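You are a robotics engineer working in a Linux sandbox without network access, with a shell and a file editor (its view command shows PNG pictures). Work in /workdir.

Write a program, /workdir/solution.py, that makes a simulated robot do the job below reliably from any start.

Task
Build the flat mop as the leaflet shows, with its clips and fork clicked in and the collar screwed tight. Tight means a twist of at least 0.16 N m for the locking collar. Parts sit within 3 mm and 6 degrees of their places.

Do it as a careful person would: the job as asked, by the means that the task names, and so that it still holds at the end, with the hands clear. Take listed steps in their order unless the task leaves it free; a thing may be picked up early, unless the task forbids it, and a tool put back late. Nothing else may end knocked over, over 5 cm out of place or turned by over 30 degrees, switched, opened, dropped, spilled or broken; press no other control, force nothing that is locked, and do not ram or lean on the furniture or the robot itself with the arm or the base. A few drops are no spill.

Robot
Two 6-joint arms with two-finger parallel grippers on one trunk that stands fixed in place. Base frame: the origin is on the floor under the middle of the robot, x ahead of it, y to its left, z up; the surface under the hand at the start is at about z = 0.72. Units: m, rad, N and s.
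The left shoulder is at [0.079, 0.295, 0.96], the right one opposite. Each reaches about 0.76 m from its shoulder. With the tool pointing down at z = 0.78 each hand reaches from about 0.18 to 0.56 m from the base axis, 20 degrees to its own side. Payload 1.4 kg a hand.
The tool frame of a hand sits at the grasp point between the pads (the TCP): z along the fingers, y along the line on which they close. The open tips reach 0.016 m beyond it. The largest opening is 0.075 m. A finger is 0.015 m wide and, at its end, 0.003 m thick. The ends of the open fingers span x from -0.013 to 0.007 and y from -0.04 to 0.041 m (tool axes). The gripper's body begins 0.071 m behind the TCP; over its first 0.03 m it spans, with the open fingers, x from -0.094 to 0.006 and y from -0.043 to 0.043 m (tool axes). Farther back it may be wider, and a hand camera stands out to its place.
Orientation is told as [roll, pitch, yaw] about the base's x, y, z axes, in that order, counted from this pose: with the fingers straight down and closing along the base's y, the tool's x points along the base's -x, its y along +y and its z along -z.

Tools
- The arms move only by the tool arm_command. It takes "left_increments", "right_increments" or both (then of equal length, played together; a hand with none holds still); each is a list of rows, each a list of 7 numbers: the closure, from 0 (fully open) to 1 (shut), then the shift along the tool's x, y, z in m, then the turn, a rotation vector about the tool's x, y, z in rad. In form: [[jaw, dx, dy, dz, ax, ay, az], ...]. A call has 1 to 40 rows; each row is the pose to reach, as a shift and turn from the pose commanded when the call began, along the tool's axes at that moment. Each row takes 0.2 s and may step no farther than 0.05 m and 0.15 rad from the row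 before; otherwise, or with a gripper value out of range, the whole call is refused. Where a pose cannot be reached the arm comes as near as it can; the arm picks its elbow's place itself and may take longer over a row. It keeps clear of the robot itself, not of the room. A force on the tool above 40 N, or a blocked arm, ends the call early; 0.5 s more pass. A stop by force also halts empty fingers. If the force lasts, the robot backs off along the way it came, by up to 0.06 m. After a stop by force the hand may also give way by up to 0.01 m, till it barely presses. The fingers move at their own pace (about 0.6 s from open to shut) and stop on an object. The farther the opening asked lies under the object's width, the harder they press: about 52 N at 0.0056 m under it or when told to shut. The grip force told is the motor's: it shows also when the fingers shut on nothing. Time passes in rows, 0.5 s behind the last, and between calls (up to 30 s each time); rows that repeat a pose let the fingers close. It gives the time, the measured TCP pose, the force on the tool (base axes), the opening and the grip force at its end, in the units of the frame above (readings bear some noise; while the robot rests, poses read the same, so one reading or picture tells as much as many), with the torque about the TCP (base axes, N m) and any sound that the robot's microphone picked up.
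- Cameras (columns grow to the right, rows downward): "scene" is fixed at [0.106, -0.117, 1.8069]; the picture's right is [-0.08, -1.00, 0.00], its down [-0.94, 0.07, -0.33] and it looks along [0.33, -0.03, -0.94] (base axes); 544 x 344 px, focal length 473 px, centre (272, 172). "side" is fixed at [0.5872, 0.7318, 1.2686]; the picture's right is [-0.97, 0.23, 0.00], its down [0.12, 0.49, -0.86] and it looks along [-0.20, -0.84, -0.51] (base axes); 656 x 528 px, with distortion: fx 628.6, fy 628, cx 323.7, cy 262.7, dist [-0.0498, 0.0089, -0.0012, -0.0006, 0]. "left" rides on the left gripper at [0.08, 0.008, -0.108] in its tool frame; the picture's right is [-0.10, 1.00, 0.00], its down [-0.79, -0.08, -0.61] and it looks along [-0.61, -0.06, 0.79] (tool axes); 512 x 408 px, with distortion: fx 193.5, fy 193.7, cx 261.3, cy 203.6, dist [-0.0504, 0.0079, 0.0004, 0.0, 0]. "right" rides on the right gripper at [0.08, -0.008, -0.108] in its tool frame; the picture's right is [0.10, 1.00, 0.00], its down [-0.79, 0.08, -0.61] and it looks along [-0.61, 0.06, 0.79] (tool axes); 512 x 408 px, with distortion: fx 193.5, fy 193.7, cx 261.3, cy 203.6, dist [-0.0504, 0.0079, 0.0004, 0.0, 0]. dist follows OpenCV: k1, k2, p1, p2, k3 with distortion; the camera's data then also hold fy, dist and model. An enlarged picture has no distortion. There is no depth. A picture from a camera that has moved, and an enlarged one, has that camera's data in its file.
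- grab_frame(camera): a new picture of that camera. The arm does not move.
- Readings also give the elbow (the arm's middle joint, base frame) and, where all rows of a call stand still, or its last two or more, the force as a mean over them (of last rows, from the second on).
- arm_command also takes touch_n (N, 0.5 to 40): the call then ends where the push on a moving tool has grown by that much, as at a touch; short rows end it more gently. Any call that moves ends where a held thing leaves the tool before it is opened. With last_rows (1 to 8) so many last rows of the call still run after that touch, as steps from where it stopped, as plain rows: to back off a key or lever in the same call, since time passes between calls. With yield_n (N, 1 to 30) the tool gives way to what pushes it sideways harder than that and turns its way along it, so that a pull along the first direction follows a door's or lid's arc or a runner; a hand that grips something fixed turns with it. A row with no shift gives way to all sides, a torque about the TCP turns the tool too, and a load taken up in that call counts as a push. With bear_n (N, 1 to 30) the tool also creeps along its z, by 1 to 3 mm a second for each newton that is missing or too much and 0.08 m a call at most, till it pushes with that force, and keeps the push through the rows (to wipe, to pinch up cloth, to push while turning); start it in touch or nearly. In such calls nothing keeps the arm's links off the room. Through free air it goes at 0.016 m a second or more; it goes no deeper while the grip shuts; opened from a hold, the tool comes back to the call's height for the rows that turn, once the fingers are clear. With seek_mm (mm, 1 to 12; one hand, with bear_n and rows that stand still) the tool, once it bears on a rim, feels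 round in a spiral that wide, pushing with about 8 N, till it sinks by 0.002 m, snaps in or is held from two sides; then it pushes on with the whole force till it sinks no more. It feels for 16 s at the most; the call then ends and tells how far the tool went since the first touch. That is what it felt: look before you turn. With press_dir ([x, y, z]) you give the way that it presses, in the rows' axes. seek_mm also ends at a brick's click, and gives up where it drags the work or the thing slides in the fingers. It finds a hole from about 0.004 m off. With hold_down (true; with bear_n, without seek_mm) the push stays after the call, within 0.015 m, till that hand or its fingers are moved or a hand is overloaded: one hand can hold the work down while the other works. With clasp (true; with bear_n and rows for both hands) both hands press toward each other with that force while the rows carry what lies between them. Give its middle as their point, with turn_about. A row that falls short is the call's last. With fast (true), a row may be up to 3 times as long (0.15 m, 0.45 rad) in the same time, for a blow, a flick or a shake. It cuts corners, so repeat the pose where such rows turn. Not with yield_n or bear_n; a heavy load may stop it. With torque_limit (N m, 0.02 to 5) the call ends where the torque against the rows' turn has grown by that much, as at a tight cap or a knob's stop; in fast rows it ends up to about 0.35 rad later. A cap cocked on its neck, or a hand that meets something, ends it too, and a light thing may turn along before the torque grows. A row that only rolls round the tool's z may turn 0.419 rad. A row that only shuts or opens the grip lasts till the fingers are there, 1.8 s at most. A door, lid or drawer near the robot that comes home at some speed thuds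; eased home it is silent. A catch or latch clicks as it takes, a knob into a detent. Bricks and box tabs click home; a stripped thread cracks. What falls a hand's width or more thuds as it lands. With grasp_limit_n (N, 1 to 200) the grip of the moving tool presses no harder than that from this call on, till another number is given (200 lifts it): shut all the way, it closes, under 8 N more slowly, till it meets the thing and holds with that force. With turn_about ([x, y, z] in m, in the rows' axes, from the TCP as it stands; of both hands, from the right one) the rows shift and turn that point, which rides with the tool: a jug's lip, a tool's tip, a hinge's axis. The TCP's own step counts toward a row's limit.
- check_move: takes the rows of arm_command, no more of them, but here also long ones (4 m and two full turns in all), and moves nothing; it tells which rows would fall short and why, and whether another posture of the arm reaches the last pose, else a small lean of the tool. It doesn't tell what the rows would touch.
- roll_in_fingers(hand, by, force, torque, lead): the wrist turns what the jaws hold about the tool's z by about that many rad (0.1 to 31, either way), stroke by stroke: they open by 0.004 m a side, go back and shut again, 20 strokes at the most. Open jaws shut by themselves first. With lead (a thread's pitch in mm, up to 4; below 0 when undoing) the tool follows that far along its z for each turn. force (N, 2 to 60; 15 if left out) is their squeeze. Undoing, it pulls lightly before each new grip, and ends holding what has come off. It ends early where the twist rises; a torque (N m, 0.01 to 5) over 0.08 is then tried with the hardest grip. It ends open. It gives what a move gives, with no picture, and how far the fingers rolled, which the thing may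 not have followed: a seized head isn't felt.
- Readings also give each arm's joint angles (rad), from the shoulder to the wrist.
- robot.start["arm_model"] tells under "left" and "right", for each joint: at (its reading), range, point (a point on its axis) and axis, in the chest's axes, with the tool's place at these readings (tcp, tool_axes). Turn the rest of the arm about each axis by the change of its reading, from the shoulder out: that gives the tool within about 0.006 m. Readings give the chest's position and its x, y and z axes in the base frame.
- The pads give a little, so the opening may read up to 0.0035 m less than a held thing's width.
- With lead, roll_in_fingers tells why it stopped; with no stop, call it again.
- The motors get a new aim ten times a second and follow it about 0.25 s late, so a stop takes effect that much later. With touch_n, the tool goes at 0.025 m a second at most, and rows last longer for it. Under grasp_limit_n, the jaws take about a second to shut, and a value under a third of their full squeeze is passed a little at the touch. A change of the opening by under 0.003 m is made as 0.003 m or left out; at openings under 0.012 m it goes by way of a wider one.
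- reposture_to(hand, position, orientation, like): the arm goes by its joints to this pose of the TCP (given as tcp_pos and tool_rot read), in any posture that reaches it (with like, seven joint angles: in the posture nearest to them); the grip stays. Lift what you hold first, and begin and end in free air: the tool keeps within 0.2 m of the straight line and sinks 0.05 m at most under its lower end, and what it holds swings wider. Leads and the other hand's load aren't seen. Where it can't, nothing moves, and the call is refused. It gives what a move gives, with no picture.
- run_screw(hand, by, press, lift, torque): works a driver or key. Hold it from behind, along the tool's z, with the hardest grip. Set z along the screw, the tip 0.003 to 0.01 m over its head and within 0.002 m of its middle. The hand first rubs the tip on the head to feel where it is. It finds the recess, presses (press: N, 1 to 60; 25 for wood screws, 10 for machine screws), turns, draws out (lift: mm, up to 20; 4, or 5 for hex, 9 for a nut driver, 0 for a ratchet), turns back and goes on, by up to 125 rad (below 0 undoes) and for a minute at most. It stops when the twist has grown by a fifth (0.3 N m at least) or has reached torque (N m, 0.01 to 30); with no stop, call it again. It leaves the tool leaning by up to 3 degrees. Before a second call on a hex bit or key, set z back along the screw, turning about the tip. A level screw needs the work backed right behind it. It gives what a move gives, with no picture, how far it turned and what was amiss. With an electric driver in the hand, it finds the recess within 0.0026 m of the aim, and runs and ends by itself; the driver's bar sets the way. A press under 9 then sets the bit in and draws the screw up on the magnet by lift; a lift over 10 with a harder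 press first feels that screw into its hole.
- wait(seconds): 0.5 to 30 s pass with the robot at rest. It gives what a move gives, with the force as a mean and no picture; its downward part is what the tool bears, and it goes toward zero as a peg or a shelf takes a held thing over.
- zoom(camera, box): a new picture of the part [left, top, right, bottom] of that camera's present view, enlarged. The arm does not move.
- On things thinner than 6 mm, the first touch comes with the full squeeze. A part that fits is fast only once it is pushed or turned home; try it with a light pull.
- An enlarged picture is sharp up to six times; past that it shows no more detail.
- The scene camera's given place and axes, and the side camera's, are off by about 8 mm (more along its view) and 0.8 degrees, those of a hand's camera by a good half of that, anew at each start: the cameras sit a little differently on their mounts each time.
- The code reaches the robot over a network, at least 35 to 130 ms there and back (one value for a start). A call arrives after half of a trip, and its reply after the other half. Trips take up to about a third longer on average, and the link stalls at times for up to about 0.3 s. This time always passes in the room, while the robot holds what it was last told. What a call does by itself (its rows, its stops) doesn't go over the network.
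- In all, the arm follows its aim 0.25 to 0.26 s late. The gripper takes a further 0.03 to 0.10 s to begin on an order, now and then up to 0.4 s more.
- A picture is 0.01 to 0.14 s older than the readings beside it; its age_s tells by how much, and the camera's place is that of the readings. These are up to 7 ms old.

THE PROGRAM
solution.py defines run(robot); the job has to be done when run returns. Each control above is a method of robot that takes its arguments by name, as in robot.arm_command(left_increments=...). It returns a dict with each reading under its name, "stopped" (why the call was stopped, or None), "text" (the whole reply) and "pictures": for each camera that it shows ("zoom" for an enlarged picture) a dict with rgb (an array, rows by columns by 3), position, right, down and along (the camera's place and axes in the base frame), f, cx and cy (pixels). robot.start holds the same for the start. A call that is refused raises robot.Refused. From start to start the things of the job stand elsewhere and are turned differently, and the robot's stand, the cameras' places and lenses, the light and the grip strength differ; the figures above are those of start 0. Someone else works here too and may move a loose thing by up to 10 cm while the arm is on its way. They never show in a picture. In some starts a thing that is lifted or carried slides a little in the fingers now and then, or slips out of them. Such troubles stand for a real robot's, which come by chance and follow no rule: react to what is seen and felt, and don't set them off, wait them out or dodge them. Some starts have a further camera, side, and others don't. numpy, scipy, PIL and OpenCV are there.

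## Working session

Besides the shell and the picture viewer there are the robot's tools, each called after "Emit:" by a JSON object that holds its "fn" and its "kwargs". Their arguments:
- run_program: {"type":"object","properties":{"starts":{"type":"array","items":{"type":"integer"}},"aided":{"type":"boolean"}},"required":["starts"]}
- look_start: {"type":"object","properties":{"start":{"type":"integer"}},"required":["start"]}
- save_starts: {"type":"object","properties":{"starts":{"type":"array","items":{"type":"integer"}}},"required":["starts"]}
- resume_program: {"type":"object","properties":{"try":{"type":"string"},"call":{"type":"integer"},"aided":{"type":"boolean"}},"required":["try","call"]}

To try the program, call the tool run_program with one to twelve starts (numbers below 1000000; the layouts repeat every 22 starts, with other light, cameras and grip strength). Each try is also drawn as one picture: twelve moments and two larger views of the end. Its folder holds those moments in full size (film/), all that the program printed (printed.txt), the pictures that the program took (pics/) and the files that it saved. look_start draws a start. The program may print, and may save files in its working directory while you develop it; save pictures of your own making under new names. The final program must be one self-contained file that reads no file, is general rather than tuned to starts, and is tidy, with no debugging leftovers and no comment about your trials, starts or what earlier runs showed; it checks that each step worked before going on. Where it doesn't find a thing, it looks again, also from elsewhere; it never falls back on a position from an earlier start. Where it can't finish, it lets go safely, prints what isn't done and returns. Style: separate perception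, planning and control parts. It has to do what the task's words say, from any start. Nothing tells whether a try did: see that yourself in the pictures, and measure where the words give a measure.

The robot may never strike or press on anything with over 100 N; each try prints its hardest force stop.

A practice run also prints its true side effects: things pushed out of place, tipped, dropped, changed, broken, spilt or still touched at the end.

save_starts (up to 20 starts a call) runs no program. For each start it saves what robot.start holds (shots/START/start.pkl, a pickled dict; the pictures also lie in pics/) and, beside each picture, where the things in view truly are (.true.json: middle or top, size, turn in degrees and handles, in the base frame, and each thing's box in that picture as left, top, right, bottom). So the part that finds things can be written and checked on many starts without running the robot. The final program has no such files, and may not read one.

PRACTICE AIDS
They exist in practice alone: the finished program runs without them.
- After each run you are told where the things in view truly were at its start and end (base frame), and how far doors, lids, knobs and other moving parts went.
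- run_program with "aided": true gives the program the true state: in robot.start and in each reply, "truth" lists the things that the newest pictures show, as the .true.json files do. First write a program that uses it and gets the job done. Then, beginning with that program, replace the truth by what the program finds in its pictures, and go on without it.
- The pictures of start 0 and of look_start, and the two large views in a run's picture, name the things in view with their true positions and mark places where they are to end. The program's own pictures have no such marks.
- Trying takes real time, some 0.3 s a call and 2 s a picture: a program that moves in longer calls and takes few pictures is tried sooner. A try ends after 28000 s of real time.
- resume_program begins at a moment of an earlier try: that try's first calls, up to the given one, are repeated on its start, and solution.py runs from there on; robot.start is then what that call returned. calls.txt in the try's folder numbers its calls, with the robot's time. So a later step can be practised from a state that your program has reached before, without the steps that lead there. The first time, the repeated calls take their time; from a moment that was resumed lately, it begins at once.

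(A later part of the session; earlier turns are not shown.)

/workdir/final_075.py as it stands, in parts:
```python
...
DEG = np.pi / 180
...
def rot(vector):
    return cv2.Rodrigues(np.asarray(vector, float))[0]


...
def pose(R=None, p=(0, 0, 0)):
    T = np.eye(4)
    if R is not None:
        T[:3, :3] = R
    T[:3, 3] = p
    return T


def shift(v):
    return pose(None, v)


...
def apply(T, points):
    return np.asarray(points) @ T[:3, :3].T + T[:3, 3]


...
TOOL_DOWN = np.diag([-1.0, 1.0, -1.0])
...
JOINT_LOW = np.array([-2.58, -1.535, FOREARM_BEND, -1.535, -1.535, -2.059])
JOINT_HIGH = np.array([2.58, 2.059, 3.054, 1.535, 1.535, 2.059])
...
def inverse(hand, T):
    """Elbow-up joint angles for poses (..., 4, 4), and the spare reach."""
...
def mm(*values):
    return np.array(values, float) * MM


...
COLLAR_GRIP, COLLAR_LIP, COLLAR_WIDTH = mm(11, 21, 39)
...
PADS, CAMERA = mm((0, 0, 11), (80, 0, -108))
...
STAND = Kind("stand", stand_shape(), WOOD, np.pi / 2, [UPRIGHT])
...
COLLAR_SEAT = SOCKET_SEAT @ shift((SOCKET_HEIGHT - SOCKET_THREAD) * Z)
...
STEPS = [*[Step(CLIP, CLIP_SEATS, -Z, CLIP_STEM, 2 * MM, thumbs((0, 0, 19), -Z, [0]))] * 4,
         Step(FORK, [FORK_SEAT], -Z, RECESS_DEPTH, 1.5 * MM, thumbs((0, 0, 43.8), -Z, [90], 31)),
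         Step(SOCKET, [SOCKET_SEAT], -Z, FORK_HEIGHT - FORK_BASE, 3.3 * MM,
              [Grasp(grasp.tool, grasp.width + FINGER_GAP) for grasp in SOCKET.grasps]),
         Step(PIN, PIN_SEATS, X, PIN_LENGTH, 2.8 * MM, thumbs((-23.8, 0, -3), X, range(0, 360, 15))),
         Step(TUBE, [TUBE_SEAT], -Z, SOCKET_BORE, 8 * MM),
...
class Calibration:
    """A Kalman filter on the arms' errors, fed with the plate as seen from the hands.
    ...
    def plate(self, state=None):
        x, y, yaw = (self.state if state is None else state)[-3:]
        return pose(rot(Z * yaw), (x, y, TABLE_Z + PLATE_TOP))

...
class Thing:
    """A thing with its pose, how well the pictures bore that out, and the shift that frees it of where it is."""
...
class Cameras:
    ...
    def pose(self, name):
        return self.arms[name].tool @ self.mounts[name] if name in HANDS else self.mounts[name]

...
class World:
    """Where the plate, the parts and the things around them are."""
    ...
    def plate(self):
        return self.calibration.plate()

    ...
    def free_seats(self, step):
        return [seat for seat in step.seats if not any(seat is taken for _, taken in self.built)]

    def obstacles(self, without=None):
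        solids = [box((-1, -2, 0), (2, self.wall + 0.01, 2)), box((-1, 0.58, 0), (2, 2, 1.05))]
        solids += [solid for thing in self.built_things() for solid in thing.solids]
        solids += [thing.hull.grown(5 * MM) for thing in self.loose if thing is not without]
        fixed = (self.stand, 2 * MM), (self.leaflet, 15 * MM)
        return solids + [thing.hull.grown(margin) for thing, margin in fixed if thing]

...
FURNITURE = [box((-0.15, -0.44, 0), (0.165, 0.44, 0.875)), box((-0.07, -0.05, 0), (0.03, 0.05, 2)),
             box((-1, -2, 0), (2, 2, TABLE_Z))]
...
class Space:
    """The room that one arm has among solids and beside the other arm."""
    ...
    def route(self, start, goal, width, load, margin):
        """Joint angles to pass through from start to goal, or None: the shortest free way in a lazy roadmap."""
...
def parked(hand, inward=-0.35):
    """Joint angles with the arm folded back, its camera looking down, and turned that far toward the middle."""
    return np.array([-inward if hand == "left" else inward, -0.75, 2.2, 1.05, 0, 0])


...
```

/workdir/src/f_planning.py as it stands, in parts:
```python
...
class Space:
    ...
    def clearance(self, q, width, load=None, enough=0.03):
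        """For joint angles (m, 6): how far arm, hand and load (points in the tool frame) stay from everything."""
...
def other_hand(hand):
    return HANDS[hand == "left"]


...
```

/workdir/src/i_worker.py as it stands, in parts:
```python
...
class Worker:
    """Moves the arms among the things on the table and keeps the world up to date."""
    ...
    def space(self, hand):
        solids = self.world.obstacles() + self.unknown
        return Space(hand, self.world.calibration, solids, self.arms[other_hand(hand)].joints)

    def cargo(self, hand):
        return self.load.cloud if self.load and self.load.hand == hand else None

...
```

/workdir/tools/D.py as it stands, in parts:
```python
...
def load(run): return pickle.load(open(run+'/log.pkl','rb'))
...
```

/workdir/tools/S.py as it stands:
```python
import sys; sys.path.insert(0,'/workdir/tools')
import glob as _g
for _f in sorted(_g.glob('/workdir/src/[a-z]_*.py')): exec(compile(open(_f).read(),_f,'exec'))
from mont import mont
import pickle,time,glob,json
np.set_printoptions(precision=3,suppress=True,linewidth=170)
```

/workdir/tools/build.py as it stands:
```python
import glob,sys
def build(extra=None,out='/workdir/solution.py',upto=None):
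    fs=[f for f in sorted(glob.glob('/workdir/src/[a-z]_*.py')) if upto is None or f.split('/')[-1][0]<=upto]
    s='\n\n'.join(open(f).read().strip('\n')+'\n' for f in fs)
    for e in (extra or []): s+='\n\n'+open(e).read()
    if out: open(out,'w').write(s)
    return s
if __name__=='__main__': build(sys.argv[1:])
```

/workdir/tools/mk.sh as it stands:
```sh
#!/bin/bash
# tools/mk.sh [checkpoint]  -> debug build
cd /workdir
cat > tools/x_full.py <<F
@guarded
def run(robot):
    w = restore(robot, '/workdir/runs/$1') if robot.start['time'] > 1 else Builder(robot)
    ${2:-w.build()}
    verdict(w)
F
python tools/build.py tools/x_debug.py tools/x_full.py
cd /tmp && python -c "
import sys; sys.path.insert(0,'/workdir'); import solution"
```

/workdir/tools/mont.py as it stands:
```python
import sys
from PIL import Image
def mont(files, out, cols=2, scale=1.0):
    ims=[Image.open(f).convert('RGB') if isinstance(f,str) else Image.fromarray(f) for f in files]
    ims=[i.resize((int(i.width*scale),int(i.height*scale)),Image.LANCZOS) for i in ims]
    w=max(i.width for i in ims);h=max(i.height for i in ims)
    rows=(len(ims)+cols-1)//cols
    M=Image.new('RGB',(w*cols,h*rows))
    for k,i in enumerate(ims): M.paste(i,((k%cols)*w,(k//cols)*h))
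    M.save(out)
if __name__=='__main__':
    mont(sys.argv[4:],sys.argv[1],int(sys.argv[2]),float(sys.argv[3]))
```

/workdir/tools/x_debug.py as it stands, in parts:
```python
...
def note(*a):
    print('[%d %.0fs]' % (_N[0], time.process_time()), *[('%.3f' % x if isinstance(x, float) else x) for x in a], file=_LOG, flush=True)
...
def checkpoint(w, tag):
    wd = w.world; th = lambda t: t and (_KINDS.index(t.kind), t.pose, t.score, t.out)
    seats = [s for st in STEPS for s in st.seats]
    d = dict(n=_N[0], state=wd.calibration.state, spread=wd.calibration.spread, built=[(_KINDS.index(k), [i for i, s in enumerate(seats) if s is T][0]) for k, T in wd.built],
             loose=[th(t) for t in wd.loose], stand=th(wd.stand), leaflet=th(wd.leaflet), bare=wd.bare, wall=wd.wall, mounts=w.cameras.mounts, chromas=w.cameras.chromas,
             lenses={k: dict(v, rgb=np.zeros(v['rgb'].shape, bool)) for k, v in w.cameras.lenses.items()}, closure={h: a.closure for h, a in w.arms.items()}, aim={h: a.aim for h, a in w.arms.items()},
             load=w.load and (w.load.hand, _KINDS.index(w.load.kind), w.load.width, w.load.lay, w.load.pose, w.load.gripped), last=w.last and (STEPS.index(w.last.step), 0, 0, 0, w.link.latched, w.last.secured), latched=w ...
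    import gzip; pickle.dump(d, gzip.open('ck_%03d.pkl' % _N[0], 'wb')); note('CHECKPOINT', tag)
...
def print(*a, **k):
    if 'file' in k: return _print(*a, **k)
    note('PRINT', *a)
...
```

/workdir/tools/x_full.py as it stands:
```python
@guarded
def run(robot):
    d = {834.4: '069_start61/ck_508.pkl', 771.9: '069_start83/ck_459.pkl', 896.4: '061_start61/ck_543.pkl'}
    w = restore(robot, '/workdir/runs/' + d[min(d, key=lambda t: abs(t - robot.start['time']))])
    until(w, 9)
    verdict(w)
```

```bash
cd /workdir && cat tools/x_debug.py && cat tools/D.py 2>/dev/null; cat tools/py; ls runs/075_start106/pics | tail -20
```

```text
import pickle, time, os, sys, traceback, json
np.set_printoptions(precision=2, suppress=True, linewidth=200)
_LOG = open('log.txt', 'w'); _N = [0]; _W = [None]; _TRUTH = {}; _FITS = []
def note(*a):
    print('[%d %.0fs]' % (_N[0], time.process_time()), *[('%.3f' % x if isinstance(x, float) else x) for x in a], file=_LOG, flush=True)
_call = Link.call
def _logged(self, name, **kw):
    _N[0] += 1
    r = _call(self, name, **kw)
    for t in r.get('truth', []):
        if 'size' in t: _TRUTH.setdefault(t['name'], []).append((_N[0], t))
    if name != 'zoom':
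        h = 'left' if 'left_increments' in kw else 'right'
        opts = {k: v for k, v in kw.items() if 'increments' not in k}
        txt = r['text']; lines = [l for l in txt.split('\n') if 'out of reach' in l or not l.startswith(('left', 'right', 'time', 'chest', 'head', 'stops so'))]
        rows = kw.get(h + '_increments', [])
        if opts or r['stopped'] or len(rows) == 1 or lines:
            note('  cmd', h, len(rows), {k: (np.round(v, 2) if isinstance(v, list) else v) for k, v in opts.items()}, 'F', np.array(r[h + '_wrist_force']), 'T', np.array(r[h + '_torque']), 'w %.1f' % (r[h + '_gripper_width'] * 1000), '|', ' / '.join(lines)[:400])
    return r
Link.call = _logged
KN={'mop plate':PLATE,'cloth clip':CLIP,'swivel fork':FORK,'handle socket':SOCKET,'pivot pin':PIN,'handle tube':TUBE,'locking collar':COLLAR,'handle stand':STAND}
def _truth(kind, middle):
    name = [n for n, k in KN.items() if k is kind]
    ts = _TRUTH.get(name[0], []) if name else []
    if not ts: return ''
    ts = [t for n, t in ts if n >= ts[-1][0] - (8 if kind is CLIP else 0)]
    t = min(ts[::-1], key=lambda t: np.linalg.norm(t['centre'] - middle))
    return 'err %s true %s yaw %s tilt %s' % (((middle - t['centre']) * 1000).round(1), t['centre'], t['yaw'], t['tilt'])
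def _save(view, shape, T, txt, blockers=()):
    im = ((np.clip(view.image, 0, 255) / 255) ** 0.65 * 255).astype(np.uint8)
    e = visible_edges(shape, T, view, blockers)
    for p, w in zip(e.uv, e.weight): cv2.circle(im, (int(round(p[0])), int(round(p[1]))), 1, (0, 255, 0) if w == 1 else (255, 0, 255), -1)
    cv2.putText(im, txt, (4, 22), 0, 0.7, (255, 255, 0), 2)
    cv2.imwrite('fit_%03d_%s.jpg' % (_N[0], txt.split()[0]), im[..., ::-1])
def _plain(x):
    if isinstance(x, View): return dict(_view=cv2.imencode('.png', x.rgb)[1], camera=x.camera, f=x.f, centre=x.centre, chroma=x.table_chroma, blockers=_plain(x.blockers))
    if isinstance(x, Solid): return dict(_solid=x.corners.astype(np.float32), planes=x.planes.astype(np.float32))
    if isinstance(x, (list, tuple)): return [_plain(y) for y in x]
    return x
_vinit = View.__init__
def _vkeep(self, rgb, *a, **k): _vinit(self, rgb, *a, **k); self.rgb = rgb
View.__init__ = _vkeep
def _record(tag, **k):
    os.makedirs('rec', exist_ok=True); pickle.dump({n: _plain(v) for n, v in k.items()}, open('rec/%03d_%s.pkl' % (_N[0], tag), 'wb'))
_fit = fit_edges
def fit_edges(shape, T, views, *a, **k):
    f = _fit(shape, T, views, *a, **k); _FITS.append((f, shape, views)); del _FITS[:-40]; return f
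def _wrap(name, last=False):
    inner = globals()[name]
    def outer(*a, **k):
        del _FITS[:]
        res = None
        try:
            res = inner(*a, **k); return res
        finally:
            if _FITS:
                f, shape, views = _FITS[-1] if last else max(_FITS, key=lambda x: x[0].score)
                if name == 'sight_load':
                    _record('load', view=a[0], tool=a[1], kind=a[2].kind.name, pose=a[2].pose, gripped=a[2].gripped, width=a[2].width, blockers=a[3], result=res and res.pose, truth=_truth(a[2].kind, apply(a[1] @ a[2].pose, a[2].kind.middle)))
                    if res is not None: f = min((x[0] for x in _FITS), key=lambda f: np.abs(inv(a[1]) @ f.pose @ shift(-PADS) @ a[2].gripped - res.pose).max())
                if name == 'sight_thing':
                    _record('thing', view=views[0], kind=a[3].kind.name, pose=a[3].pose, result=f.pose, blockers=a[1].blockers(a[3]), truth=_truth(a[3].kind, apply(f.pose, a[3].kind.middle)))
                    if res is not None: f = min((x[0] for x in _FITS), key=lambda f: np.abs(f.pose - res[0]).max())
                txt = '%s %.2f %.2f n%d' % (name.split('_')[1], f.support, f.colour, f.count)
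                _save(views[-1], shape, f.pose, txt)
                extra = ''
                if name == 'sight_thing': extra = a[3].kind.name + ' ' + _truth(a[3].kind, apply(f.pose, a[3].kind.middle)) + ' yaw %.1f' % np.degrees(heading(f.pose[:3, 0]))
                if name == 'sight_tube': extra = gap(a[1], f.pose)[3:] / DEG; _record('tube', view=a[0], foot=a[1], blockers=a[2])
                if name == 'fit_plate': extra = _truth(PLATE, apply(f.pose, PLATE.middle)) + ' yaw %.1f' % np.degrees(heading(f.pose[:3, 0]))
                if name == 'sight_load': extra = gap(a[1] @ shift(PADS), f.pose); extra = str(np.r_[extra[:3] @ a[1][:3, :3] * 1000, extra[3:] @ a[1][:3, :3] / DEG]) + ' ' + _truth(a[2].kind, apply(f.pose @ shift(-PADS) @ a[2].gripped, a[2].kind.middle))
                note(' ', txt, extra)
    globals()[name] = outer
_wrap('sight_thing'); _wrap('sight_tube'); _wrap('fit_plate'); _wrap('sight_load'); _wrap('find_plate'); _wrap('fit_fingertips')
_first = Transfer.solve
def _first_logged(self, *a, **k):
    chain = _first(self, *a, **k); v = chain[0]
    note('plan', ','.join(u.hand[0] + '%d' % (np.degrees(np.arccos(-u.tool[2, 2].clip(-1, 1))) * np.sign(-u.tool[2, 0])) for u in chain), 'at', v.tool[:3, 3], 'crooked' * (v.station.cost > 0), 'spare %.0f' % (1000 * self.spaces[0].calibration.posture(v.hand, v.tool)[1]))
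    return chain
Transfer.solve = _first_logged
Arm.push = property(lambda self: -self.read("wrist_force"))
_survey = Worker.survey
def _survey_logged(self, *a, **k):
    try: return _survey(self, *a, **k)
    finally:
        for t in self.world.loose + [self.world.stand, self.world.leaflet]:
            if t: note('  found', t.kind.name, t.score, t.middle, _truth(t.kind, t.middle))
        note('  wall', self.world.wall)
Worker.survey = _survey_logged
_KINDS = [PLATE, LEAFLET, STAND, CLIP, FORK, SOCKET, PIN, TUBE, COLLAR]
def checkpoint(w, tag):
    wd = w.world; th = lambda t: t and (_KINDS.index(t.kind), t.pose, t.score, t.out)
    seats = [s for st in STEPS for s in st.seats]
    d = dict(n=_N[0], state=wd.calibration.state, spread=wd.calibration.spread, built=[(_KINDS.index(k), [i for i, s in enumerate(seats) if s is T][0]) for k, T in wd.built],
             loose=[th(t) for t in wd.loose], stand=th(wd.stand), leaflet=th(wd.leaflet), bare=wd.bare, wall=wd.wall, mounts=w.cameras.mounts, chromas=w.cameras.chromas,
             lenses={k: dict(v, rgb=np.zeros(v['rgb'].shape, bool)) for k, v in w.cameras.lenses.items()}, closure={h: a.closure for h, a in w.arms.items()}, aim={h: a.aim for h, a in w.arms.items()},
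             load=w.load and (w.load.hand, _KINDS.index(w.load.kind), w.load.width, w.load.lay, w.load.pose, w.load.gripped), last=w.last and (STEPS.index(w.last.step), 0, 0, 0, w.link.latched, w.last.secured), latched=w.link.latched)
    import gzip; pickle.dump(d, gzip.open('ck_%03d.pkl' % _N[0], 'wb')); note('CHECKPOINT', tag)
def restore(robot, path):
    import gzip; d = pickle.load(gzip.open(path)); robot.start['pictures'] = d['lenses']; w = globals().get('Builder', Fitter)(robot); wd = w.world; _N[0] = d['n']
    th = lambda t: t and Thing(_KINDS[t[0]], *t[1:], *([0.06 * Z] * (len(t) == 3 and _KINDS[t[0]] is TUBE))); seats = [s for st in STEPS for s in st.seats]
    wd.calibration.state, wd.calibration.spread = d['state'], d['spread']; wd.built = [(_KINDS[k], seats[i]) for k, i in d['built']]
    wd.loose = [th(t) for t in d['loose']]; wd.stand, wd.leaflet, wd.bare, wd.wall = th(d['stand']), th(d['leaflet']), d['bare'], d['wall']
    w.cameras.mounts, w.cameras.chromas = d['mounts'], d['chromas']
    for h, a in w.arms.items(): a.closure = d['closure'][h]; a.aim = d.get('aim', {}).get(h, a.aim)
    l = d['load']
    if l: w.load = Load(l[0], _KINDS[l[1]], l[2], *([np.eye(4)] * (len(l) == 5)), *l[3:])
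    l = d.get('last')
    if l and wd.built: w.last = Fitting(STEPS[l[0]], wd.built[-1][1], l[5])
    w.link.latched = d.get('latched', True)
    w.awake = True
    return w
def guarded(f):
    def run(robot):
        try: f(robot)
        except Exception as e:
            note(traceback.format_exc()[-1500:]); _print('ended:', repr(e)[:150])
        note('END')
    return run

def _seated(view, step, T, fit, others):
    _save(view, step.kind.shape, fit.pose, 'seated %.2f' % fit.score, others); _record('seated', view=view, kind=step.kind.name, T=T, result=fit.pose, blockers=others)
    note("SEATED", step.kind.name, gap(np.eye(4), inv(T) @ fit.pose) * np.r_[[1000] * 3, [1 / DEG] * 3], fit.score, _truth(step.kind, apply(T, step.kind.middle)))
def _turned(s, at, torque, twist, centre):
    d = {KN.get(t['name']): t for t in s.arm.link.readings.get('truth', [])}
    note('  t %.1f %.3f tw %.3f' % (at, torque, twist), 'F', s.arm.push, 'off', (apply(s.arm.tool, PADS) - centre) * 1000, ' '.join('%s %s' % (k.name[:2], d[k]['yaw']) for k in (COLLAR, SOCKET, FORK, PLATE) if k in d), d[COLLAR]['centre'][2] if COLLAR in d else '')
_print = print
def print(*a, **k):
    if 'file' in k: return _print(*a, **k)
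    note('PRINT', *a)
_search = search
def search(kind, views, *a, **k):
    r = _search(kind, views, *a, **k); note('  search', kind.name, np.array([t.score for t in r])); return r
_tiles = Cameras.tiles
def _tiles_logged(self, name, *a):
    v = _tiles(self, name, *a); _record('tiles', views=v, name=name); return v
Cameras.tiles = _tiles_logged
def verdict(w):
    d = {}
    for cam, pts in (('scene', None),):
        r = w.link.robot.zoom(camera=cam, box=w.cameras.frame(cam, pts))
        for t in r.get('truth', []):
            if 'size' in t and t['name'] in KN: d.setdefault(KN[t['name']], []).append(t)
    if PLATE not in d: return
    P = d[PLATE][0]; R = rot(Z * P['yaw'] * DEG)
    note('VERDICT', ' | '.join('%s %s y%d t%d' % (k.name[:2], np.round((np.array(t['centre']) - P['centre']) @ R * 1000).astype(int), wrap((t['yaw'] - P['yaw']) * DEG, np.pi) / DEG * bool(k.period), t['tilt']) for k, ts in d.items() if k not in (PLATE, STAND) for t in ts), 'latched', w.link.latched)

def until(w, n):
    inner = w.proceed
    def proceed():
        if len(w.world.built) >= n and w.last and w.last.secured: w.park(*HANDS); w.done = True
        else: inner()
    w.proceed = proceed; w.build()
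def as_fitted(w, kind, k=0, n=None):
    st = STEP_OF[kind]; seat = st.seats[k]
    if kind is PIN: seat = min(st.seats, key=lambda T: np.linalg.norm((w.world.plate @ T)[:3, 3] - w.arms[w.load.hand].tool[:3, 3]))
    w.load = None; w.world.built.append((kind, seat)); w.last = Fitting(st, seat)
    for a in w.arms.values(): a.aim = a.reading; a.closure = 1 - a.width / WIDEST
    if n: _N[0] = n
from S import *
import os
def load(run): return pickle.load(open(run+'/log.pkl','rb'))
RUNS=sorted(glob.glob('/workdir/runs/009_*')+glob.glob('/workdir/runs/010_*'))
G=lambda a,g=0.65:((np.asarray(a)/255.)**g*255).astype(np.uint8)
KN={'mop plate':PLATE,'cloth clip':CLIP,'swivel fork':FORK,'handle socket':SOCKET,'pivot pin':PIN,'handle tube':TUBE,'locking collar':COLLAR,'handle stand':STAND}
BY={k.name:k for k in KN.values()}
def campose(c): return pose(Rotation.from_matrix(np.c_[c['right'],c['down'],c['along']]).as_matrix(),c['position'])
def tpose(t):
    k=KN[t['name']]; R=rot(Z*t['yaw']*DEG)@(rot(X*np.pi/2) if t['tilt']>45 else np.eye(3)); return pose(R,t['centre']-R@k.middle)
def things(log): return [(KN[t['name']],tpose(t)) for l in log if l['tag']=='things' for t in l['things'] if t['name'] in KN]
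def tchroma(log,cam):
    c=[l for l in log if l['tag']=='wide' and l['cam']==cam][0]['pic']; v=View(c['rgb'],campose(c),c['f'],(c['cx']-.5,c['cy']-.5),(0,0))
    uv=v.project(disc(0.2,0.01)+[0.45,-0.1,0.72]); uv=uv[v.shows(uv)]; a,b=chroma(sample(v.image,uv)); return np.median(a),np.median(b)
def mkview(log,l,cam=None):
    c=l['pic']; h=l['cam']; bl=[s.moved(l['read'][h]) for s in finger_solids(l['width'][h])] if h in HANDS else []
    v=View(c['rgb'],campose(c),c['f'],(c['cx']-.5,c['cy']-.5),tchroma(log,h),bl); v.rgb=c['rgb']
    if cam is not None:
        D=cam@inv(v.camera); v.camera=cam; v.blockers=[s.moved(D) for s in v.blockers]
    return v
def overlay(v,shape,T,txt='',blockers=(),im=None,g=0.65):
    im=G(np.clip(v.image,0,255),g).copy() if im is None else im; e=visible_edges(shape,T,v,blockers)
    for p,w in zip(e.uv,e.weight): cv2.circle(im,(int(round(p[0])),int(round(p[1]))),1,(0,255,0) if w==1 else (255,0,255),-1)
    cv2.putText(im,txt,(4,24),0,0.8,(255,255,0),2); return im
def calibrated(r,log):
    pl=pickle.load(open('/tmp/plates.pkl','rb')); c=Calibration(); P=[T for k,T in things(log) if k is PLATE][0]; c.state[-3:]=P[0,3],P[1,3],heading(P[:3,0]); c.spread[-3:,-3:]=np.diag([4e-4,4e-4,.006])**2
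    for i,l in enumerate(log):
        if l['tag']=='plate':
            h=l['cam']; rd=l['read'][h]; c.update(h,rd,Fit(c.tool(h,rd)@inv(rd)@pl[r,i][0],pl[r,i][1],1,1,99))
    return c
def calview(log,l,c):
    h=l['cam']; return mkview(log,l,c.tool(h,l['read'][h])@inv(l['read'][h])@campose(l['pic'])) if h in HANDS else mkview(log,l)
def _rich(x):
    if isinstance(x,dict) and '_view' in x:
        rgb=cv2.imdecode(x['_view'],1); v=View(rgb,x['camera'],x['f'],x['centre'],x['chroma'],_rich(x['blockers'])); v.rgb=rgb; return v
    if isinstance(x,dict) and '_solid' in x: return Solid(x['_solid'].astype(float),x['planes'].astype(float))
    if isinstance(x,list): return [_rich(y) for y in x]
    return x
class Rec:
    def __init__(s,f):
        s.__dict__.update({k:_rich(v) for k,v in pickle.load(open(f,'rb')).items()}); s.file=f
        if isinstance(getattr(s,'kind',0),str): s.kind=BY[s.kind]
def recs(pat,kind=None):
    out=[]
    for f in sorted(glob.glob('/workdir/runs/'+pat)):
        if kind is None or pickle.load(open(f,'rb')).get('kind')==kind: out.append(Rec(f))
    return out
def big(v,shape,T,scale=2,g=0.55,txt=''):
    im=cv2.resize(G(v.rgb,g),None,fx=scale,fy=scale,interpolation=cv2.INTER_CUBIC); e=visible_edges(shape,T,v)
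    for p,w in zip((e.uv+.5)*scale-.5,e.weight): cv2.circle(im,(int(round(p[0])),int(round(p[1]))),1,(0,255,0) if w==1 else (0,0,255),-1)
    uv=v.project(apply(T,shape.corners))*scale; lo=np.maximum(uv.min(0)-25,0).astype(int); hi=(uv.max(0)+25).astype(int)
    im=im[lo[1]:hi[1],lo[0]:hi[0]].copy(); cv2.putText(im,txt,(4,18),0,0.55,(255,255,0),2); return im
def sheet(ims,cols,path='/workdir/view/a.png'):
    h=max(i.shape[0] for i in ims); w=max(i.shape[1] for i in ims); rows=-(-len(ims)//cols); S=np.zeros((h*rows,w*cols,3),np.uint8)
    for k,i in enumerate(ims): S[k//cols*h:k//cols*h+i.shape[0],k%cols*w:k%cols*w+i.shape[1]]=i
    cv2.imwrite(path,S[...,::-1])
_KINDS=[PLATE,LEAFLET,STAND,CLIP,FORK,SOCKET,PIN,TUBE,COLLAR]
def ckworld(path):
    import gzip; d=pickle.load(gzip.open('/workdir/runs/'+path)); c=Calibration(); w=World(c); c.state,c.spread=d['state'],d['spread']
    th=lambda t:t and Thing(_KINDS[t[0]],t[1],t[2]); seats=[s for st in STEPS for s in st.seats]
    w.built=[(_KINDS[k],seats[i]) for k,i in d['built']]; w.loose=[th(t) for t in d['loose']]; w.stand,w.leaflet,w.bare,w.wall=th(d['stand']),th(d['leaflet']),d['bare'],d['wall']
    w.d=d; w.load=d['load'] and Load(d['load'][0],_KINDS[d['load'][1]],d['load'][2],*([np.eye(4)]*(len(d['load'])==5)),*d['load'][3:]); return w
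_IDX={}
def nextview(r,k=1):
    """the k-th zoom after a record's view, from the same place"""
    run=os.path.dirname(os.path.dirname(r.file))
    if run not in _IDX: _IDX[run]=[(f,json.load(open(f))) for f in sorted(glob.glob(run+'/pics/*_zoom.json'),key=lambda f:int(os.path.basename(f).split('_')[0]))]
    L=_IDX[run]; v=r.view
    for i,(f,j) in enumerate(L):
        if abs(j['f']-v.f)<0.2 and abs(j['cx']-.5-v.centre[0])<0.2 and abs(j['cy']-.5-v.centre[1])<0.2 and np.array_equal(cv2.imread(f[:-4]+'png')[...,::-1],v.rgb):
            f,j=L[i+k]; rgb=cv2.imread(f[:-4]+'png')[...,::-1].copy(); w=View(rgb,v.camera,j['f'],(j['cx']-.5,j['cy']-.5),v.table_chroma,v.blockers); w.rgb=rgb; return w
#!/bin/bash
OMP_NUM_THREADS=1 OPENBLAS_NUM_THREADS=1 PYTHONPATH=$PYTHONPATH:/workdir/tools exec python "$@"
762_zoom.json
762_zoom.png
788_zoom.json
788_zoom.png
813_zoom.json
813_zoom.png
838_zoom.json
838_zoom.png
862_zoom.json
862_zoom.png
887_zoom.json
887_zoom.png
911_zoom.json
911_zoom.png
936_zoom.json
936_zoom.png
960_zoom.json
960_zoom.png
988_zoom.json
988_zoom.png
```

```bash
cd /workdir && cat >> tools/x_debug.py <<'E'
_travel = Worker.travel
def _travel_logged(self, hand, joints):
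    arm = self.arms[hand]
    try: return _travel(self, hand, joints)
    except Trouble as t:
        if 'free way' in str(t):
            note('STUCK', hand, arm.joints, joints, arm.width, self.space(hand).clearance(np.array([arm.joints, joints]), arm.width, self.cargo(hand)) * 1000)
            checkpoint(self, 'stuck'); pickle.dump(dict(hand=hand, start=arm.joints, goal=joints, width=arm.width, other=self.arms[other_hand(hand)].joints), open('stuck_%03d.pkl' % _N[0], 'wb'))
        raise
Worker.travel = _travel_logged
E
cat > solution.py <<'E'
import pickle
def run(robot):
    d={k:v for k,v in robot.start.items() if k!='pictures'}
    pickle.dump(d,open('end.pkl','wb'))
    print(robot.start['text'])
E
```

```text
(no output)
```

Emit:
{"fn": "resume_program", "kwargs": {"try": "075_start106", "call": 976}}

```text
start 106: the program ran to its end; ended at 1625 s after 0 calls; force stops 0; side effects: none; picture: runs/076_start106/film.png
truly, at the start (base frame, m): mop plate middle [0.385, -0.1, 0.729], turned -82.0 degrees; handle socket middle [0.444, 0.133, 0.759], turned 97.0 degrees; pivot pin middle [0.337, 0.261, 0.728], turned -135.0 degrees; handle tube middle [0.523, -0.194, 0.834], turned -111.0 degrees; cloth clip middle [0.641, 0.208, 0.73], turned 152.0 degrees; cloth clip middle [0.56, 0.081, 0.73], turned -29.0 degrees; cloth clip middle [0.536, 0.243, 0.73], turned -160.0 degrees; cloth clip middle [0.37, 0.42, 0.73], turned -66.0 degrees; swivel fork middle [0.341, 0.116, 0.736], turned 115.0 degrees; locking collar middle [0.626, -0.009, 0.733], turned 86.0 degrees; handle stand middle [0.523, -0.194, 0.745], turned -111.0 degrees; brown card box lid flap middle [0.533, 0.475, 0.721], turned to 0.0 degrees (shut 90.0, open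 0.0)
truly, at the end (base frame, m): mop plate middle [0.386, -0.104, 0.729], turned -82.0 degrees; handle socket middle [0.387, -0.104, 0.783], turned 95.0 degrees; pivot pin middle [0.385, -0.093, 0.762], turned 97.0 degrees; handle tube middle [0.387, -0.104, 0.888], turned -92.0 degrees; cloth clip middle [0.377, -0.202, 0.739], turned -169.0 degrees; cloth clip middle [0.396, -0.007, 0.739], turned 162.0 degrees; cloth clip middle [0.35, -0.014, 0.739], turned 36.0 degrees; cloth clip middle [0.423, -0.195, 0.739], turned -91.0 degrees; swivel fork middle [0.386, -0.104, 0.751], turned 97.0 degrees; locking collar middle [0.387, -0.104, 0.817], turned 54.0 degrees; handle stand middle [0.523, -0.194, 0.745], turned -111.0 degrees; brown card box right lid wing middle [0.432, 0.571, 0.721], turned to 0.0 degrees (shut 90.0, open 0.0); leaflet middle [0.783, -0.228, 0.853], turned -93.0 degrees; brown card box lid flap middle [0.533, 0.475, 0.721], turned to 0.0 degrees (shut 90.0, open 0.0)
truly, parts that move: brown card box lid flap turns from 90 (shut) to 0 (open) degrees: 0 at the start, 0 to 0 on the way, 0 at the end; brown card box right lid wing turns from 90 (shut) to 0 (open) degrees: 0 at the start, 0 to 0 on the way, 0 at the end; brown card box lid turns from 90 (shut) to 0 (open) degrees: 0 at the start, 0 to 0 on the way, 0 at the end; brown card box left lid wing turns from 90 (shut) to 0 (open) degrees: 0 at the start, 0 to 0 on the way, 0 at the end; brown card box right back ear turns from 90 (shut) to 0 (open) degrees: 0 at the start, 0 to 0 on the way, 0 at the end; brown card box back wall turns from 90 (shut) to 0 (open) degrees: -0 at the start, -0 to -0 on the way, -0 at the end
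time: 1624.7
left_tcp_pos: [0.2338, 0.3601, 1.0165]
left_tool_rot: [-0.021, -0.592, 0.379]
left_wrist_force: [0.3, -0.8, 0.0]
left_mean force: [0.3, -0.11, -0.08]
left_torque: [0.0, -0.01, 0.04]
left_gripper_width: 0.0589
left_gripper_force: 0.1
left_joint angles: [-0.34, -0.712, 0.0, 2.197, 1.065, 1.573, 0.033]
left_elbow: [-0.084, 0.2491, 1.1599]
right_tcp_pos: [0.3634, -0.0926, 0.8134]
right_tool_rot: [0.091, -1.099, -0.431]
right_wrist_force: [0.4, 0.4, -0.9]
right_mean force: [0.23, -0.19, -2.43]
right_torque: [0.02, -0.07, -0.04]
right_gripper_width: 0.0521
right_gripper_force: 0.1
right_joint angles: [0.939, 0.421, 0.0, 2.37, -0.182, 2.588, 1.011]
right_elbow: [0.1362, -0.1971, 1.2009]
right joints allow a turn about the tool's z of: [1.047, -3.316]
chest position: [-0.0, 0.0002, 0.9601]
chest axes: [[1.0, 0.0, 0.0], [0.0, 1.0, 0.0], [0.0, 0.0, 1.0]]
stops so far: 1
```

```bash
cd /workdir && cp final_075.py solution.py && cat tools/S.py | head -20; cat > /tmp/a.py <<'E'
from D import *
d=pickle.load(open('/workdir/runs/076_start106/end.pkl','rb'))
print(d.keys())
c=Calibration(); w=World(c); c.state[-3:]=0.386,-0.104,-82*DEG
w.built=[]
for st in STEPS: w.built.append((st.kind,w.free_seats(st)[0]))
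w.stand=Thing(STAND,pose(rot(Z*-111*DEG),(0.523,-0.194,0.72)))
T=pose(Rotation.from_euler('xyz',d['right_tool_rot']).as_matrix()@TOOL_DOWN,d['right_tcp_pos'])
q=inverse('right',T)[0]; print(q,JOINT_LOW,JOINT_HIGH)
print('pads',apply(T,PADS),'collar grip',apply(w.plate@COLLAR_SEAT,(COLLAR_GRIP+0.005)*Z))
for back in (0,0.01,0.02,0.03,0.05,0.07):
    U=T@shift(-back*Z); q=inverse('right',U)[0]
    out=[]
    for s in FURNITURE+w.obstacles():
        sp=Space('right',c,[],parked('left')); sp.solids=[s]
        out.append(sp.clearance(q,0.052)[0]*1000)
    sp=Space('right',c,w.obstacles(),parked('left'))
    print(back,np.round(out),[sp.route(q,parked('right'),0.052,None,m) is not None for m in mm(22,13,7,3)])
E
tools/py /tmp/a.py; sed -n '/^class World/,/^def /p' src/*.py | head -80
```

```text
import sys; sys.path.insert(0,'/workdir/tools')
import glob as _g
for _f in sorted(_g.glob('/workdir/src/[a-z]_*.py')): exec(compile(open(_f).read(),_f,'exec'))
from mont import mont
import pickle,time,glob,json
np.set_printoptions(precision=3,suppress=True,linewidth=170)
dict_keys(['stopped', 'text', 'time', 'left_tcp_pos', 'left_tool_rot', 'left_wrist_force', 'left_mean force', 'left_torque', 'left_gripper_width', 'left_gripper_force', 'left_joint angles', 'left_elbow', 'right_tcp_pos', 'right_tool_rot', 'right_wrist_force', 'right_mean force', 'right_torque', 'right_gripper_width', 'right_gripper_force', 'right_joint angles', 'right_elbow', "right joints allow a turn about the tool's z of", 'chest position', 'chest axes', 'stops so far', 'arm_model'])
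[ 0.938  0.421  2.369 -0.181  1.017  1.011] [-2.58  -1.535  0.24  -1.535 -1.535 -2.059] [2.58  2.059 3.054 1.535 1.535 2.059]
pads [ 0.373 -0.096  0.808] collar grip [ 0.386 -0.104  0.82 ]
0 [30. 30. 30. 30. 30. 30. 30. 30. 30. 30. 30. 30. 30. 30. 30. 30. 29. 30. 30. 30. 23.  8. 10. 30. 30. 13. 30.  5.  9. 30.] [False, False, False, True]
0.01 [24. 30. 30. 30. 30. 30. 30. 30. 30. 30. 30. 30. 30. 30. 30. 30. 30. 30. 30. 30. 28. 13. 15. 30. 30. 18. 30.  9. 11. 30.] [False, False, True, True]
0.02 [15. 30. 30. 30. 30. 30. 30. 30. 30. 30. 30. 30. 30. 30. 30. 30. 30. 30. 30. 30. 30. 19. 21. 30. 30. 24. 30. 16. 17. 30.] [False, True, True, True]
0.03 [ 7. 30. 30. 30. 30. 30. 30. 30. 30. 30. 30. 30. 30. 30. 30. 30. 30. 30. 30. 30. 30. 26. 28. 30. 30. 30. 30. 23. 24. 30.] [True, True, True, True]
0.05 [-10.  30.  30.  30.  30.  30.  30.  30.  30.  30.  30.  30.  30.  30.  30.  30.  30.  30.  30.  30.  30.  30.  30.  30.  30.  30.  30.  30.  30.  30.] [True, True, True, True]
0.07 [-27.  30.  30.  30.  30.  30.  30.  30.  30.  30.  30.  30.  30.  30.  30.  30.  30.  30.  30.  30.  30.  30.  30.  30.  30.  30.  30.  30.  30.  30.] [True, True, True, True]
class World:
    """Where the plate, the parts and the things around them are."""

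    def __init__(self, calibration):
        self.calibration = calibration
        self.built, self.loose = [], []
        self.stand = self.leaflet = self.bare = None
        self.wall = -0.55

    @property
    def plate(self):
        return self.calibration.plate()

    def built_things(self):
        return [Thing(PLATE, self.plate)] + [Thing(kind, self.plate @ seat) for kind, seat in self.built]

    def fixtures(self):
        return self.built_things() + [thing for thing in (self.stand, self.leaflet) if thing]

    def assembly(self):
        """The shape of the plate with the parts on it; those that may lie loosely only block the view."""
        return sum(((kind.shape if kind in (CLIP, FORK, SOCKET) else kind.shape.faceless(3 * MM)).moved(seat)
                    for kind, seat in self.built), PLATE.shape)

    def free_seats(self, step):
        return [seat for seat in step.seats if not any(seat is taken for _, taken in self.built)]

    def obstacles(self, without=None):
        solids = [box((-1, -2, 0), (2, self.wall + 0.01, 2)), box((-1, 0.58, 0), (2, 2, 1.05))]
        solids += [solid for thing in self.built_things() for solid in thing.solids]
        solids += [thing.hull.grown(5 * MM) for thing in self.loose if thing is not without]
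        fixed = (self.stand, 2 * MM), (self.leaflet, 15 * MM)
        return solids + [thing.hull.grown(margin) for thing, margin in fixed if thing]

    def blockers(self, without=None):
        return [solid for thing in self.fixtures() + self.loose if thing is not without for solid in thing.solids]


@dataclass
class Load:
    """A part in a hand: where it lay, and its poses in the tool's frame as last seen and as gripped or slid to."""
    hand: str
    kind: Kind
    width: float
    lay: np.ndarray
    pose: np.ndarray
    gripped: np.ndarray
    troubles: int = 0

    @property
    def cloud(self):
        return apply(self.pose, self.kind.cloud)

    @property
    def grasp(self):
        return Grasp(inv(self.pose), self.width)


def find_plate(cameras, world, name):
```

```bash
cd /workdir && tools/mk.sh && grep -n "COLLAR_WIDTH\b.*=\|COLLAR_GRIP.*=\|FINGER_GAP.*=\|^PADS\|^CAMERA" src/*.py; grep -n "checkpoint(" src/*.py; for r in runs/*_start18 runs/*_start40 runs/*_start62 runs/*_start84; do echo $r; tail -3 $r/printed.txt; done 2>/dev/null | tail -40
```

```text
src/c_models.py:93:COLLAR_GRIP, COLLAR_LIP, COLLAR_WIDTH = mm(11, 21, 39)
src/c_models.py:179:FINGER_REACH, WIDEST, FINGER_GAP = mm(16, 75, 20)
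src/c_models.py:180:PADS, CAMERA = mm((0, 0, 11), (80, 0, -108))
src/g_transfer.py:114:                           space.clearance_at(np.linspace(there, opened, 3), width + FINGER_GAP)).min(axis=0)
src/l_main.py:53:                checkpoint(self, "holding")
src/l_main.py:68:            checkpoint(self, f"step {len(self.world.built)}")
src/l_main.py:71:            checkpoint(self, "screw")
src/l_main.py:86:        checkpoint(self, "review")
src/l_main.py:121:                checkpoint(self, "trouble")
runs/010_start18
left 2 None [ 0.009  0.002 -0.003  0.002  0.009  0.003]
right 3 None [ 0.003 -0.001 -0.001  0.002  0.001  0.005]
runs/046_start18
runs/054_start40
runs/061_start62
runs/063_start84
```

Emit:
{"fn": "run_program", "kwargs": {"starts": [106,128,150], "aided": true}}

```text
start 106: the program ran to its end; ended at 1534 s after 949 calls; force stops 0; side effects: none; picture: runs/077_start106/film.png
truly, at the start (base frame, m): mop plate middle [0.385, -0.1, 0.729], turned -82.0 degrees; handle socket middle [0.444, 0.133, 0.759], turned 97.0 degrees; pivot pin middle [0.337, 0.261, 0.728], turned -135.0 degrees; handle tube middle [0.523, -0.194, 0.834], turned -111.0 degrees; cloth clip middle [0.641, 0.208, 0.73], turned 152.0 degrees; cloth clip middle [0.56, 0.081, 0.73], turned -29.0 degrees; cloth clip middle [0.536, 0.243, 0.73], turned -160.0 degrees; cloth clip middle [0.37, 0.42, 0.73], turned -66.0 degrees; swivel fork middle [0.341, 0.116, 0.736], turned 115.0 degrees; locking collar middle [0.626, -0.009, 0.733], turned 86.0 degrees; handle stand middle [0.523, -0.194, 0.745], turned -111.0 degrees; brown card box lid flap middle [0.533, 0.475, 0.721], turned to 0.0 degrees (shut 90.0, open 0.0)
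truly, at the end (base frame, m): mop plate middle [0.387, -0.104, 0.729], turned -82.0 degrees; handle socket middle [0.387, -0.104, 0.783], turned -84.0 degrees; pivot pin middle [0.385, -0.093, 0.762], turned 99.0 degrees; handle tube middle [0.387, -0.104, 0.888], turned -91.0 degrees; cloth clip middle [0.377, -0.202, 0.739], turned -27.0 degrees; cloth clip middle [0.397, -0.007, 0.739], turned -34.0 degrees; cloth clip middle [0.351, -0.013, 0.739], turned 109.0 degrees; cloth clip middle [0.422, -0.195, 0.739], turned 115.0 degrees; swivel fork middle [0.387, -0.104, 0.751], turned 99.0 degrees; locking collar middle [0.387, -0.104, 0.817], turned -99.0 degrees; brown card box right lid wing middle [0.432, 0.571, 0.721], turned to 0.0 degrees (shut 90.0, open 0.0); handle stand middle [0.524, -0.194, 0.745], turned -111.0 degrees; brown card box lid flap middle [0.533, 0.475, 0.721], turned to 0.0 degrees (shut 90.0, open 0.0)
truly, parts that move: brown card box lid flap turns from 90 (shut) to 0 (open) degrees: 0 at the start, 0 to 0 on the way, 0 at the end; brown card box right lid wing turns from 90 (shut) to 0 (open) degrees: 0 at the start, 0 to 0 on the way, 0 at the end; brown card box lid turns from 90 (shut) to 0 (open) degrees: 0 at the start, 0 to 0 on the way, 0 at the end; brown card box left lid wing turns from 90 (shut) to 0 (open) degrees: 0 at the start, 0 to 0 on the way, 0 at the end; brown card box back wall turns from 90 (shut) to 0 (open) degrees: -0 at the start, -0 to -0 on the way, -0 at the end; brown card box right back ear turns from 90 (shut) to 0 (open) degrees: 0 at the start, 0 to 0 on the way, 0 at the end

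start 128: the program ran to its end; ended at 1473 s after 883 calls; force stops 0; side effects: none; picture: runs/077_start128/film.png
truly, at the start (base frame, m): mop plate middle [0.385, -0.1, 0.729], turned -82.0 degrees; handle socket middle [0.444, 0.133, 0.759], turned 97.0 degrees; pivot pin middle [0.337, 0.261, 0.728], turned -135.0 degrees; handle tube middle [0.523, -0.194, 0.834], turned -111.0 degrees; cloth clip middle [0.641, 0.208, 0.73], turned 152.0 degrees; cloth clip middle [0.56, 0.081, 0.73], turned -29.0 degrees; cloth clip middle [0.536, 0.243, 0.73], turned -160.0 degrees; cloth clip middle [0.37, 0.42, 0.73], turned -66.0 degrees; swivel fork middle [0.341, 0.116, 0.736], turned 115.0 degrees; locking collar middle [0.626, -0.009, 0.733], turned 86.0 degrees; brown card box lid flap middle [0.533, 0.475, 0.721], turned to 0.0 degrees (shut 90.0, open 0.0); handle stand middle [0.523, -0.194, 0.745], turned -111.0 degrees; brown card box right lid wing middle [0.432, 0.571, 0.721], turned to 0.0 degrees (shut 90.0, open 0.0); brown card box lid middle [0.533, 0.574, 0.721], turned to 0.0 degrees (shut 90.0, open 0.0)
truly, at the end (base frame, m): mop plate middle [0.385, -0.105, 0.729], turned -82.0 degrees; handle socket middle [0.385, -0.105, 0.783], turned -85.0 degrees; pivot pin middle [0.383, -0.093, 0.762], turned 98.0 degrees; handle tube middle [0.385, -0.105, 0.888], turned 111.0 degrees; cloth clip middle [0.395, -0.007, 0.739], turned 21.0 degrees; cloth clip middle [0.349, -0.014, 0.739], turned 79.0 degrees; cloth clip middle [0.421, -0.196, 0.739], turned -134.0 degrees; cloth clip middle [0.375, -0.202, 0.739], turned -80.0 degrees; swivel fork middle [0.385, -0.105, 0.751], turned 98.0 degrees; locking collar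 middle [0.385, -0.105, 0.817], turned 120.0 degrees; brown card box right lid wing middle [0.432, 0.571, 0.721], turned to 0.0 degrees (shut 90.0, open 0.0); handle stand middle [0.523, -0.193, 0.745], turned -111.0 degrees; brown card box lid flap middle [0.533, 0.475, 0.721], turned to 0.0 degrees (shut 90.0, open 0.0)
truly, parts that move: brown card box lid flap turns from 90 (shut) to 0 (open) degrees: 0 at the start, 0 to 0 on the way, 0 at the end; brown card box right lid wing turns from 90 (shut) to 0 (open) degrees: 0 at the start, 0 to 0 on the way, 0 at the end; brown card box lid turns from 90 (shut) to 0 (open) degrees: 0 at the start, 0 to 0 on the way, 0 at the end; brown card box left lid wing turns from 90 (shut) to 0 (open) degrees: 0 at the start, 0 to 0 on the way, 0 at the end; brown card box right back ear turns from 90 (shut) to 0 (open) degrees: 0 at the start, 0 to 0 on the way, 0 at the end; brown card box back wall turns from 90 (shut) to 0 (open) degrees: -0 at the start, -0 to -0 on the way, -0 at the end

start 150: the program ran to its end; ended at 1621 s after 973 calls; force stops 0; side effects: none; picture: runs/077_start150/film.png
truly, at the start (base frame, m): mop plate middle [0.385, -0.1, 0.729], turned -82.0 degrees; handle socket middle [0.444, 0.133, 0.759], turned 97.0 degrees; pivot pin middle [0.337, 0.261, 0.728], turned -135.0 degrees; handle tube middle [0.523, -0.194, 0.834], turned -111.0 degrees; cloth clip middle [0.641, 0.208, 0.73], turned 152.0 degrees; cloth clip middle [0.56, 0.081, 0.73], turned -29.0 degrees; cloth clip middle [0.536, 0.243, 0.73], turned -160.0 degrees; cloth clip middle [0.37, 0.42, 0.73], turned -66.0 degrees; swivel fork middle [0.341, 0.116, 0.736], turned 115.0 degrees; locking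 collar middle [0.626, -0.009, 0.733], turned 86.0 degrees; handle stand middle [0.523, -0.194, 0.745], turned -111.0 degrees; brown card box lid flap middle [0.533, 0.475, 0.721], turned to 0.0 degrees (shut 90.0, open 0.0); brown card box right lid wing middle [0.432, 0.571, 0.721], turned to 0.0 degrees (shut 90.0, open 0.0)
truly, at the end (base frame, m): mop plate middle [0.386, -0.109, 0.729], turned -82.0 degrees; handle socket middle [0.387, -0.109, 0.783], turned 95.0 degrees; pivot pin middle [0.385, -0.098, 0.762], turned 97.0 degrees; handle tube middle [0.387, -0.108, 0.888], turned -93.0 degrees; cloth clip middle [0.376, -0.206, 0.739], turned 115.0 degrees; cloth clip middle [0.396, -0.011, 0.739], turned -33.0 degrees; cloth clip middle [0.351, -0.017, 0.739], turned -122.0 degrees; cloth clip middle [0.422, -0.2, 0.739], turned -78.0 degrees; swivel fork middle [0.387, -0.109, 0.751], turned 97.0 degrees; locking collar middle [0.387, -0.109, 0.817], turned 36.0 degrees; brown card box right lid wing middle [0.432, 0.571, 0.721], turned to 0.0 degrees (shut 90.0, open 0.0); handle stand middle [0.522, -0.193, 0.745], turned -111.0 degrees; brown card box lid flap middle [0.533, 0.475, 0.721], turned to 0.0 degrees (shut 90.0, open 0.0)
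truly, parts that move: brown card box lid flap turns from 90 (shut) to 0 (open) degrees: 0 at the start, 0 to 0 on the way, 0 at the end; brown card box right lid wing turns from 90 (shut) to 0 (open) degrees: 0 at the start, 0 to 0 on the way, 0 at the end; brown card box lid turns from 90 (shut) to 0 (open) degrees: 0 at the start, 0 to 0 on the way, 0 at the end; brown card box left lid wing turns from 90 (shut) to 0 (open) degrees: 0 at the start, 0 to 0 on the way, 0 at the end; brown card box back wall turns from 90 (shut) to 0 (open) degrees: -0 at the start, -0 to -0 on the way, -0 at the end; brown card box right back ear turns from 90 (shut) to 0 (open) degrees: 0 at the start, 0 to 0 on the way, 0 at the end
```

```bash
cd /workdir; for s in 106 128 150; do echo == $s; grep -n "PRINT\|STUCK\|out of reach\|robot itself\|VERDICT" runs/077_start$s/log.txt | cut -c1-330 | tail -22; done
```

```text
== 106
111:[106 15s] PRINT The clip has clicked in.
153:[136 18s] PRINT The clip has clicked in.
250:[212 29s] PRINT The clip has clicked in.
318:[268 34s] PRINT The clip has clicked in.
385:[323 38s] PRINT The fork has clicked in.
438:[363 41s] PRINT The socket is on.
527:[427 48s] PRINT The pin is on.
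582:[465 51s] PRINT The tube is on.
697:[564 73s] PRINT The collar is on.
1007:[902 80s] PRINT The collar has taken a twist of 0.23 N m.
1049:[948 85s] PRINT Done.
1050:[948 85s] VERDICT so [ 0  0 54] y-2 t0 | pi [-11   0  33] y1 t3 | tu [  0   0 159] y0 t0 | cl [ 96 -24  10] y0 t0 | cl [-95  23  10] y0 t0 | cl [-95 -23  10] y0 t0 | cl [95 22 10] y0 t0 | fo [ 0  0 22] y1 t0 | co [ 0  0 88] y0 t0 latched True
== 128
91:[87 12s] PRINT The clip has clicked in.
167:[145 19s] PRINT The clip has clicked in.
210:[174 21s] PRINT The clip has clicked in.
273:[219 25s] PRINT The clip has clicked in.
339:[271 29s] PRINT The fork has clicked in.
392:[311 32s] PRINT The socket is on.
494:[384 38s] PRINT The pin is on.
550:[425 42s] PRINT The tube is on.
646:[511 64s] PRINT The collar is on.
967:[860 72s] PRINT The collar has taken a twist of 0.23 N m.
986:[882 75s] PRINT Done.
987:[882 75s] VERDICT so [ 0  0 54] y-3 t0 | pi [-12   0  33] y0 t3 | tu [  0   0 159] y0 t0 | cl [-96  24  10] y0 t0 | cl [-95 -23  10] y0 t0 | cl [95 23 10] y0 t0 | cl [ 95 -23  10] y0 t0 | fo [ 0  0 22] y0 t0 | co [ 0  0 88] y0 t0 latched True
== 150
90:[86 11s] PRINT The clip has clicked in.
166:[144 17s] PRINT The clip has clicked in.
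219:[180 19s] PRINT The clip has clicked in.
276:[219 22s] PRINT The clip has clicked in.
343:[272 26s] PRINT The fork has clicked in.
385:[304 30s] PRINT The socket is on.
542:[416 40s] PRINT The pin is on.
595:[452 43s] PRINT The tube is on.
666:[513 63s] PRINT Trouble: the collar has slid too far in the fingers.
737:[573 71s] PRINT The collar is on.
1057:[920 78s] PRINT The collar has taken a twist of 0.23 N m.
1111:[972 86s] PRINT Done.
1112:[972 86s] VERDICT so [ 0  1 54] y-3 t0 | pi [-11   1  33] y0 t4 | tu [ -1   1 159] y0 t0 | cl [ 95 -23  10] y0 t0 | cl [-96  24  10] y0 t0 | cl [-96 -22  10] y0 t0 | cl [95 23 10] y0 t0 | fo [ 0  1 22] y0 t0 | co [ 0  1 88] y0 t0 latched True
```

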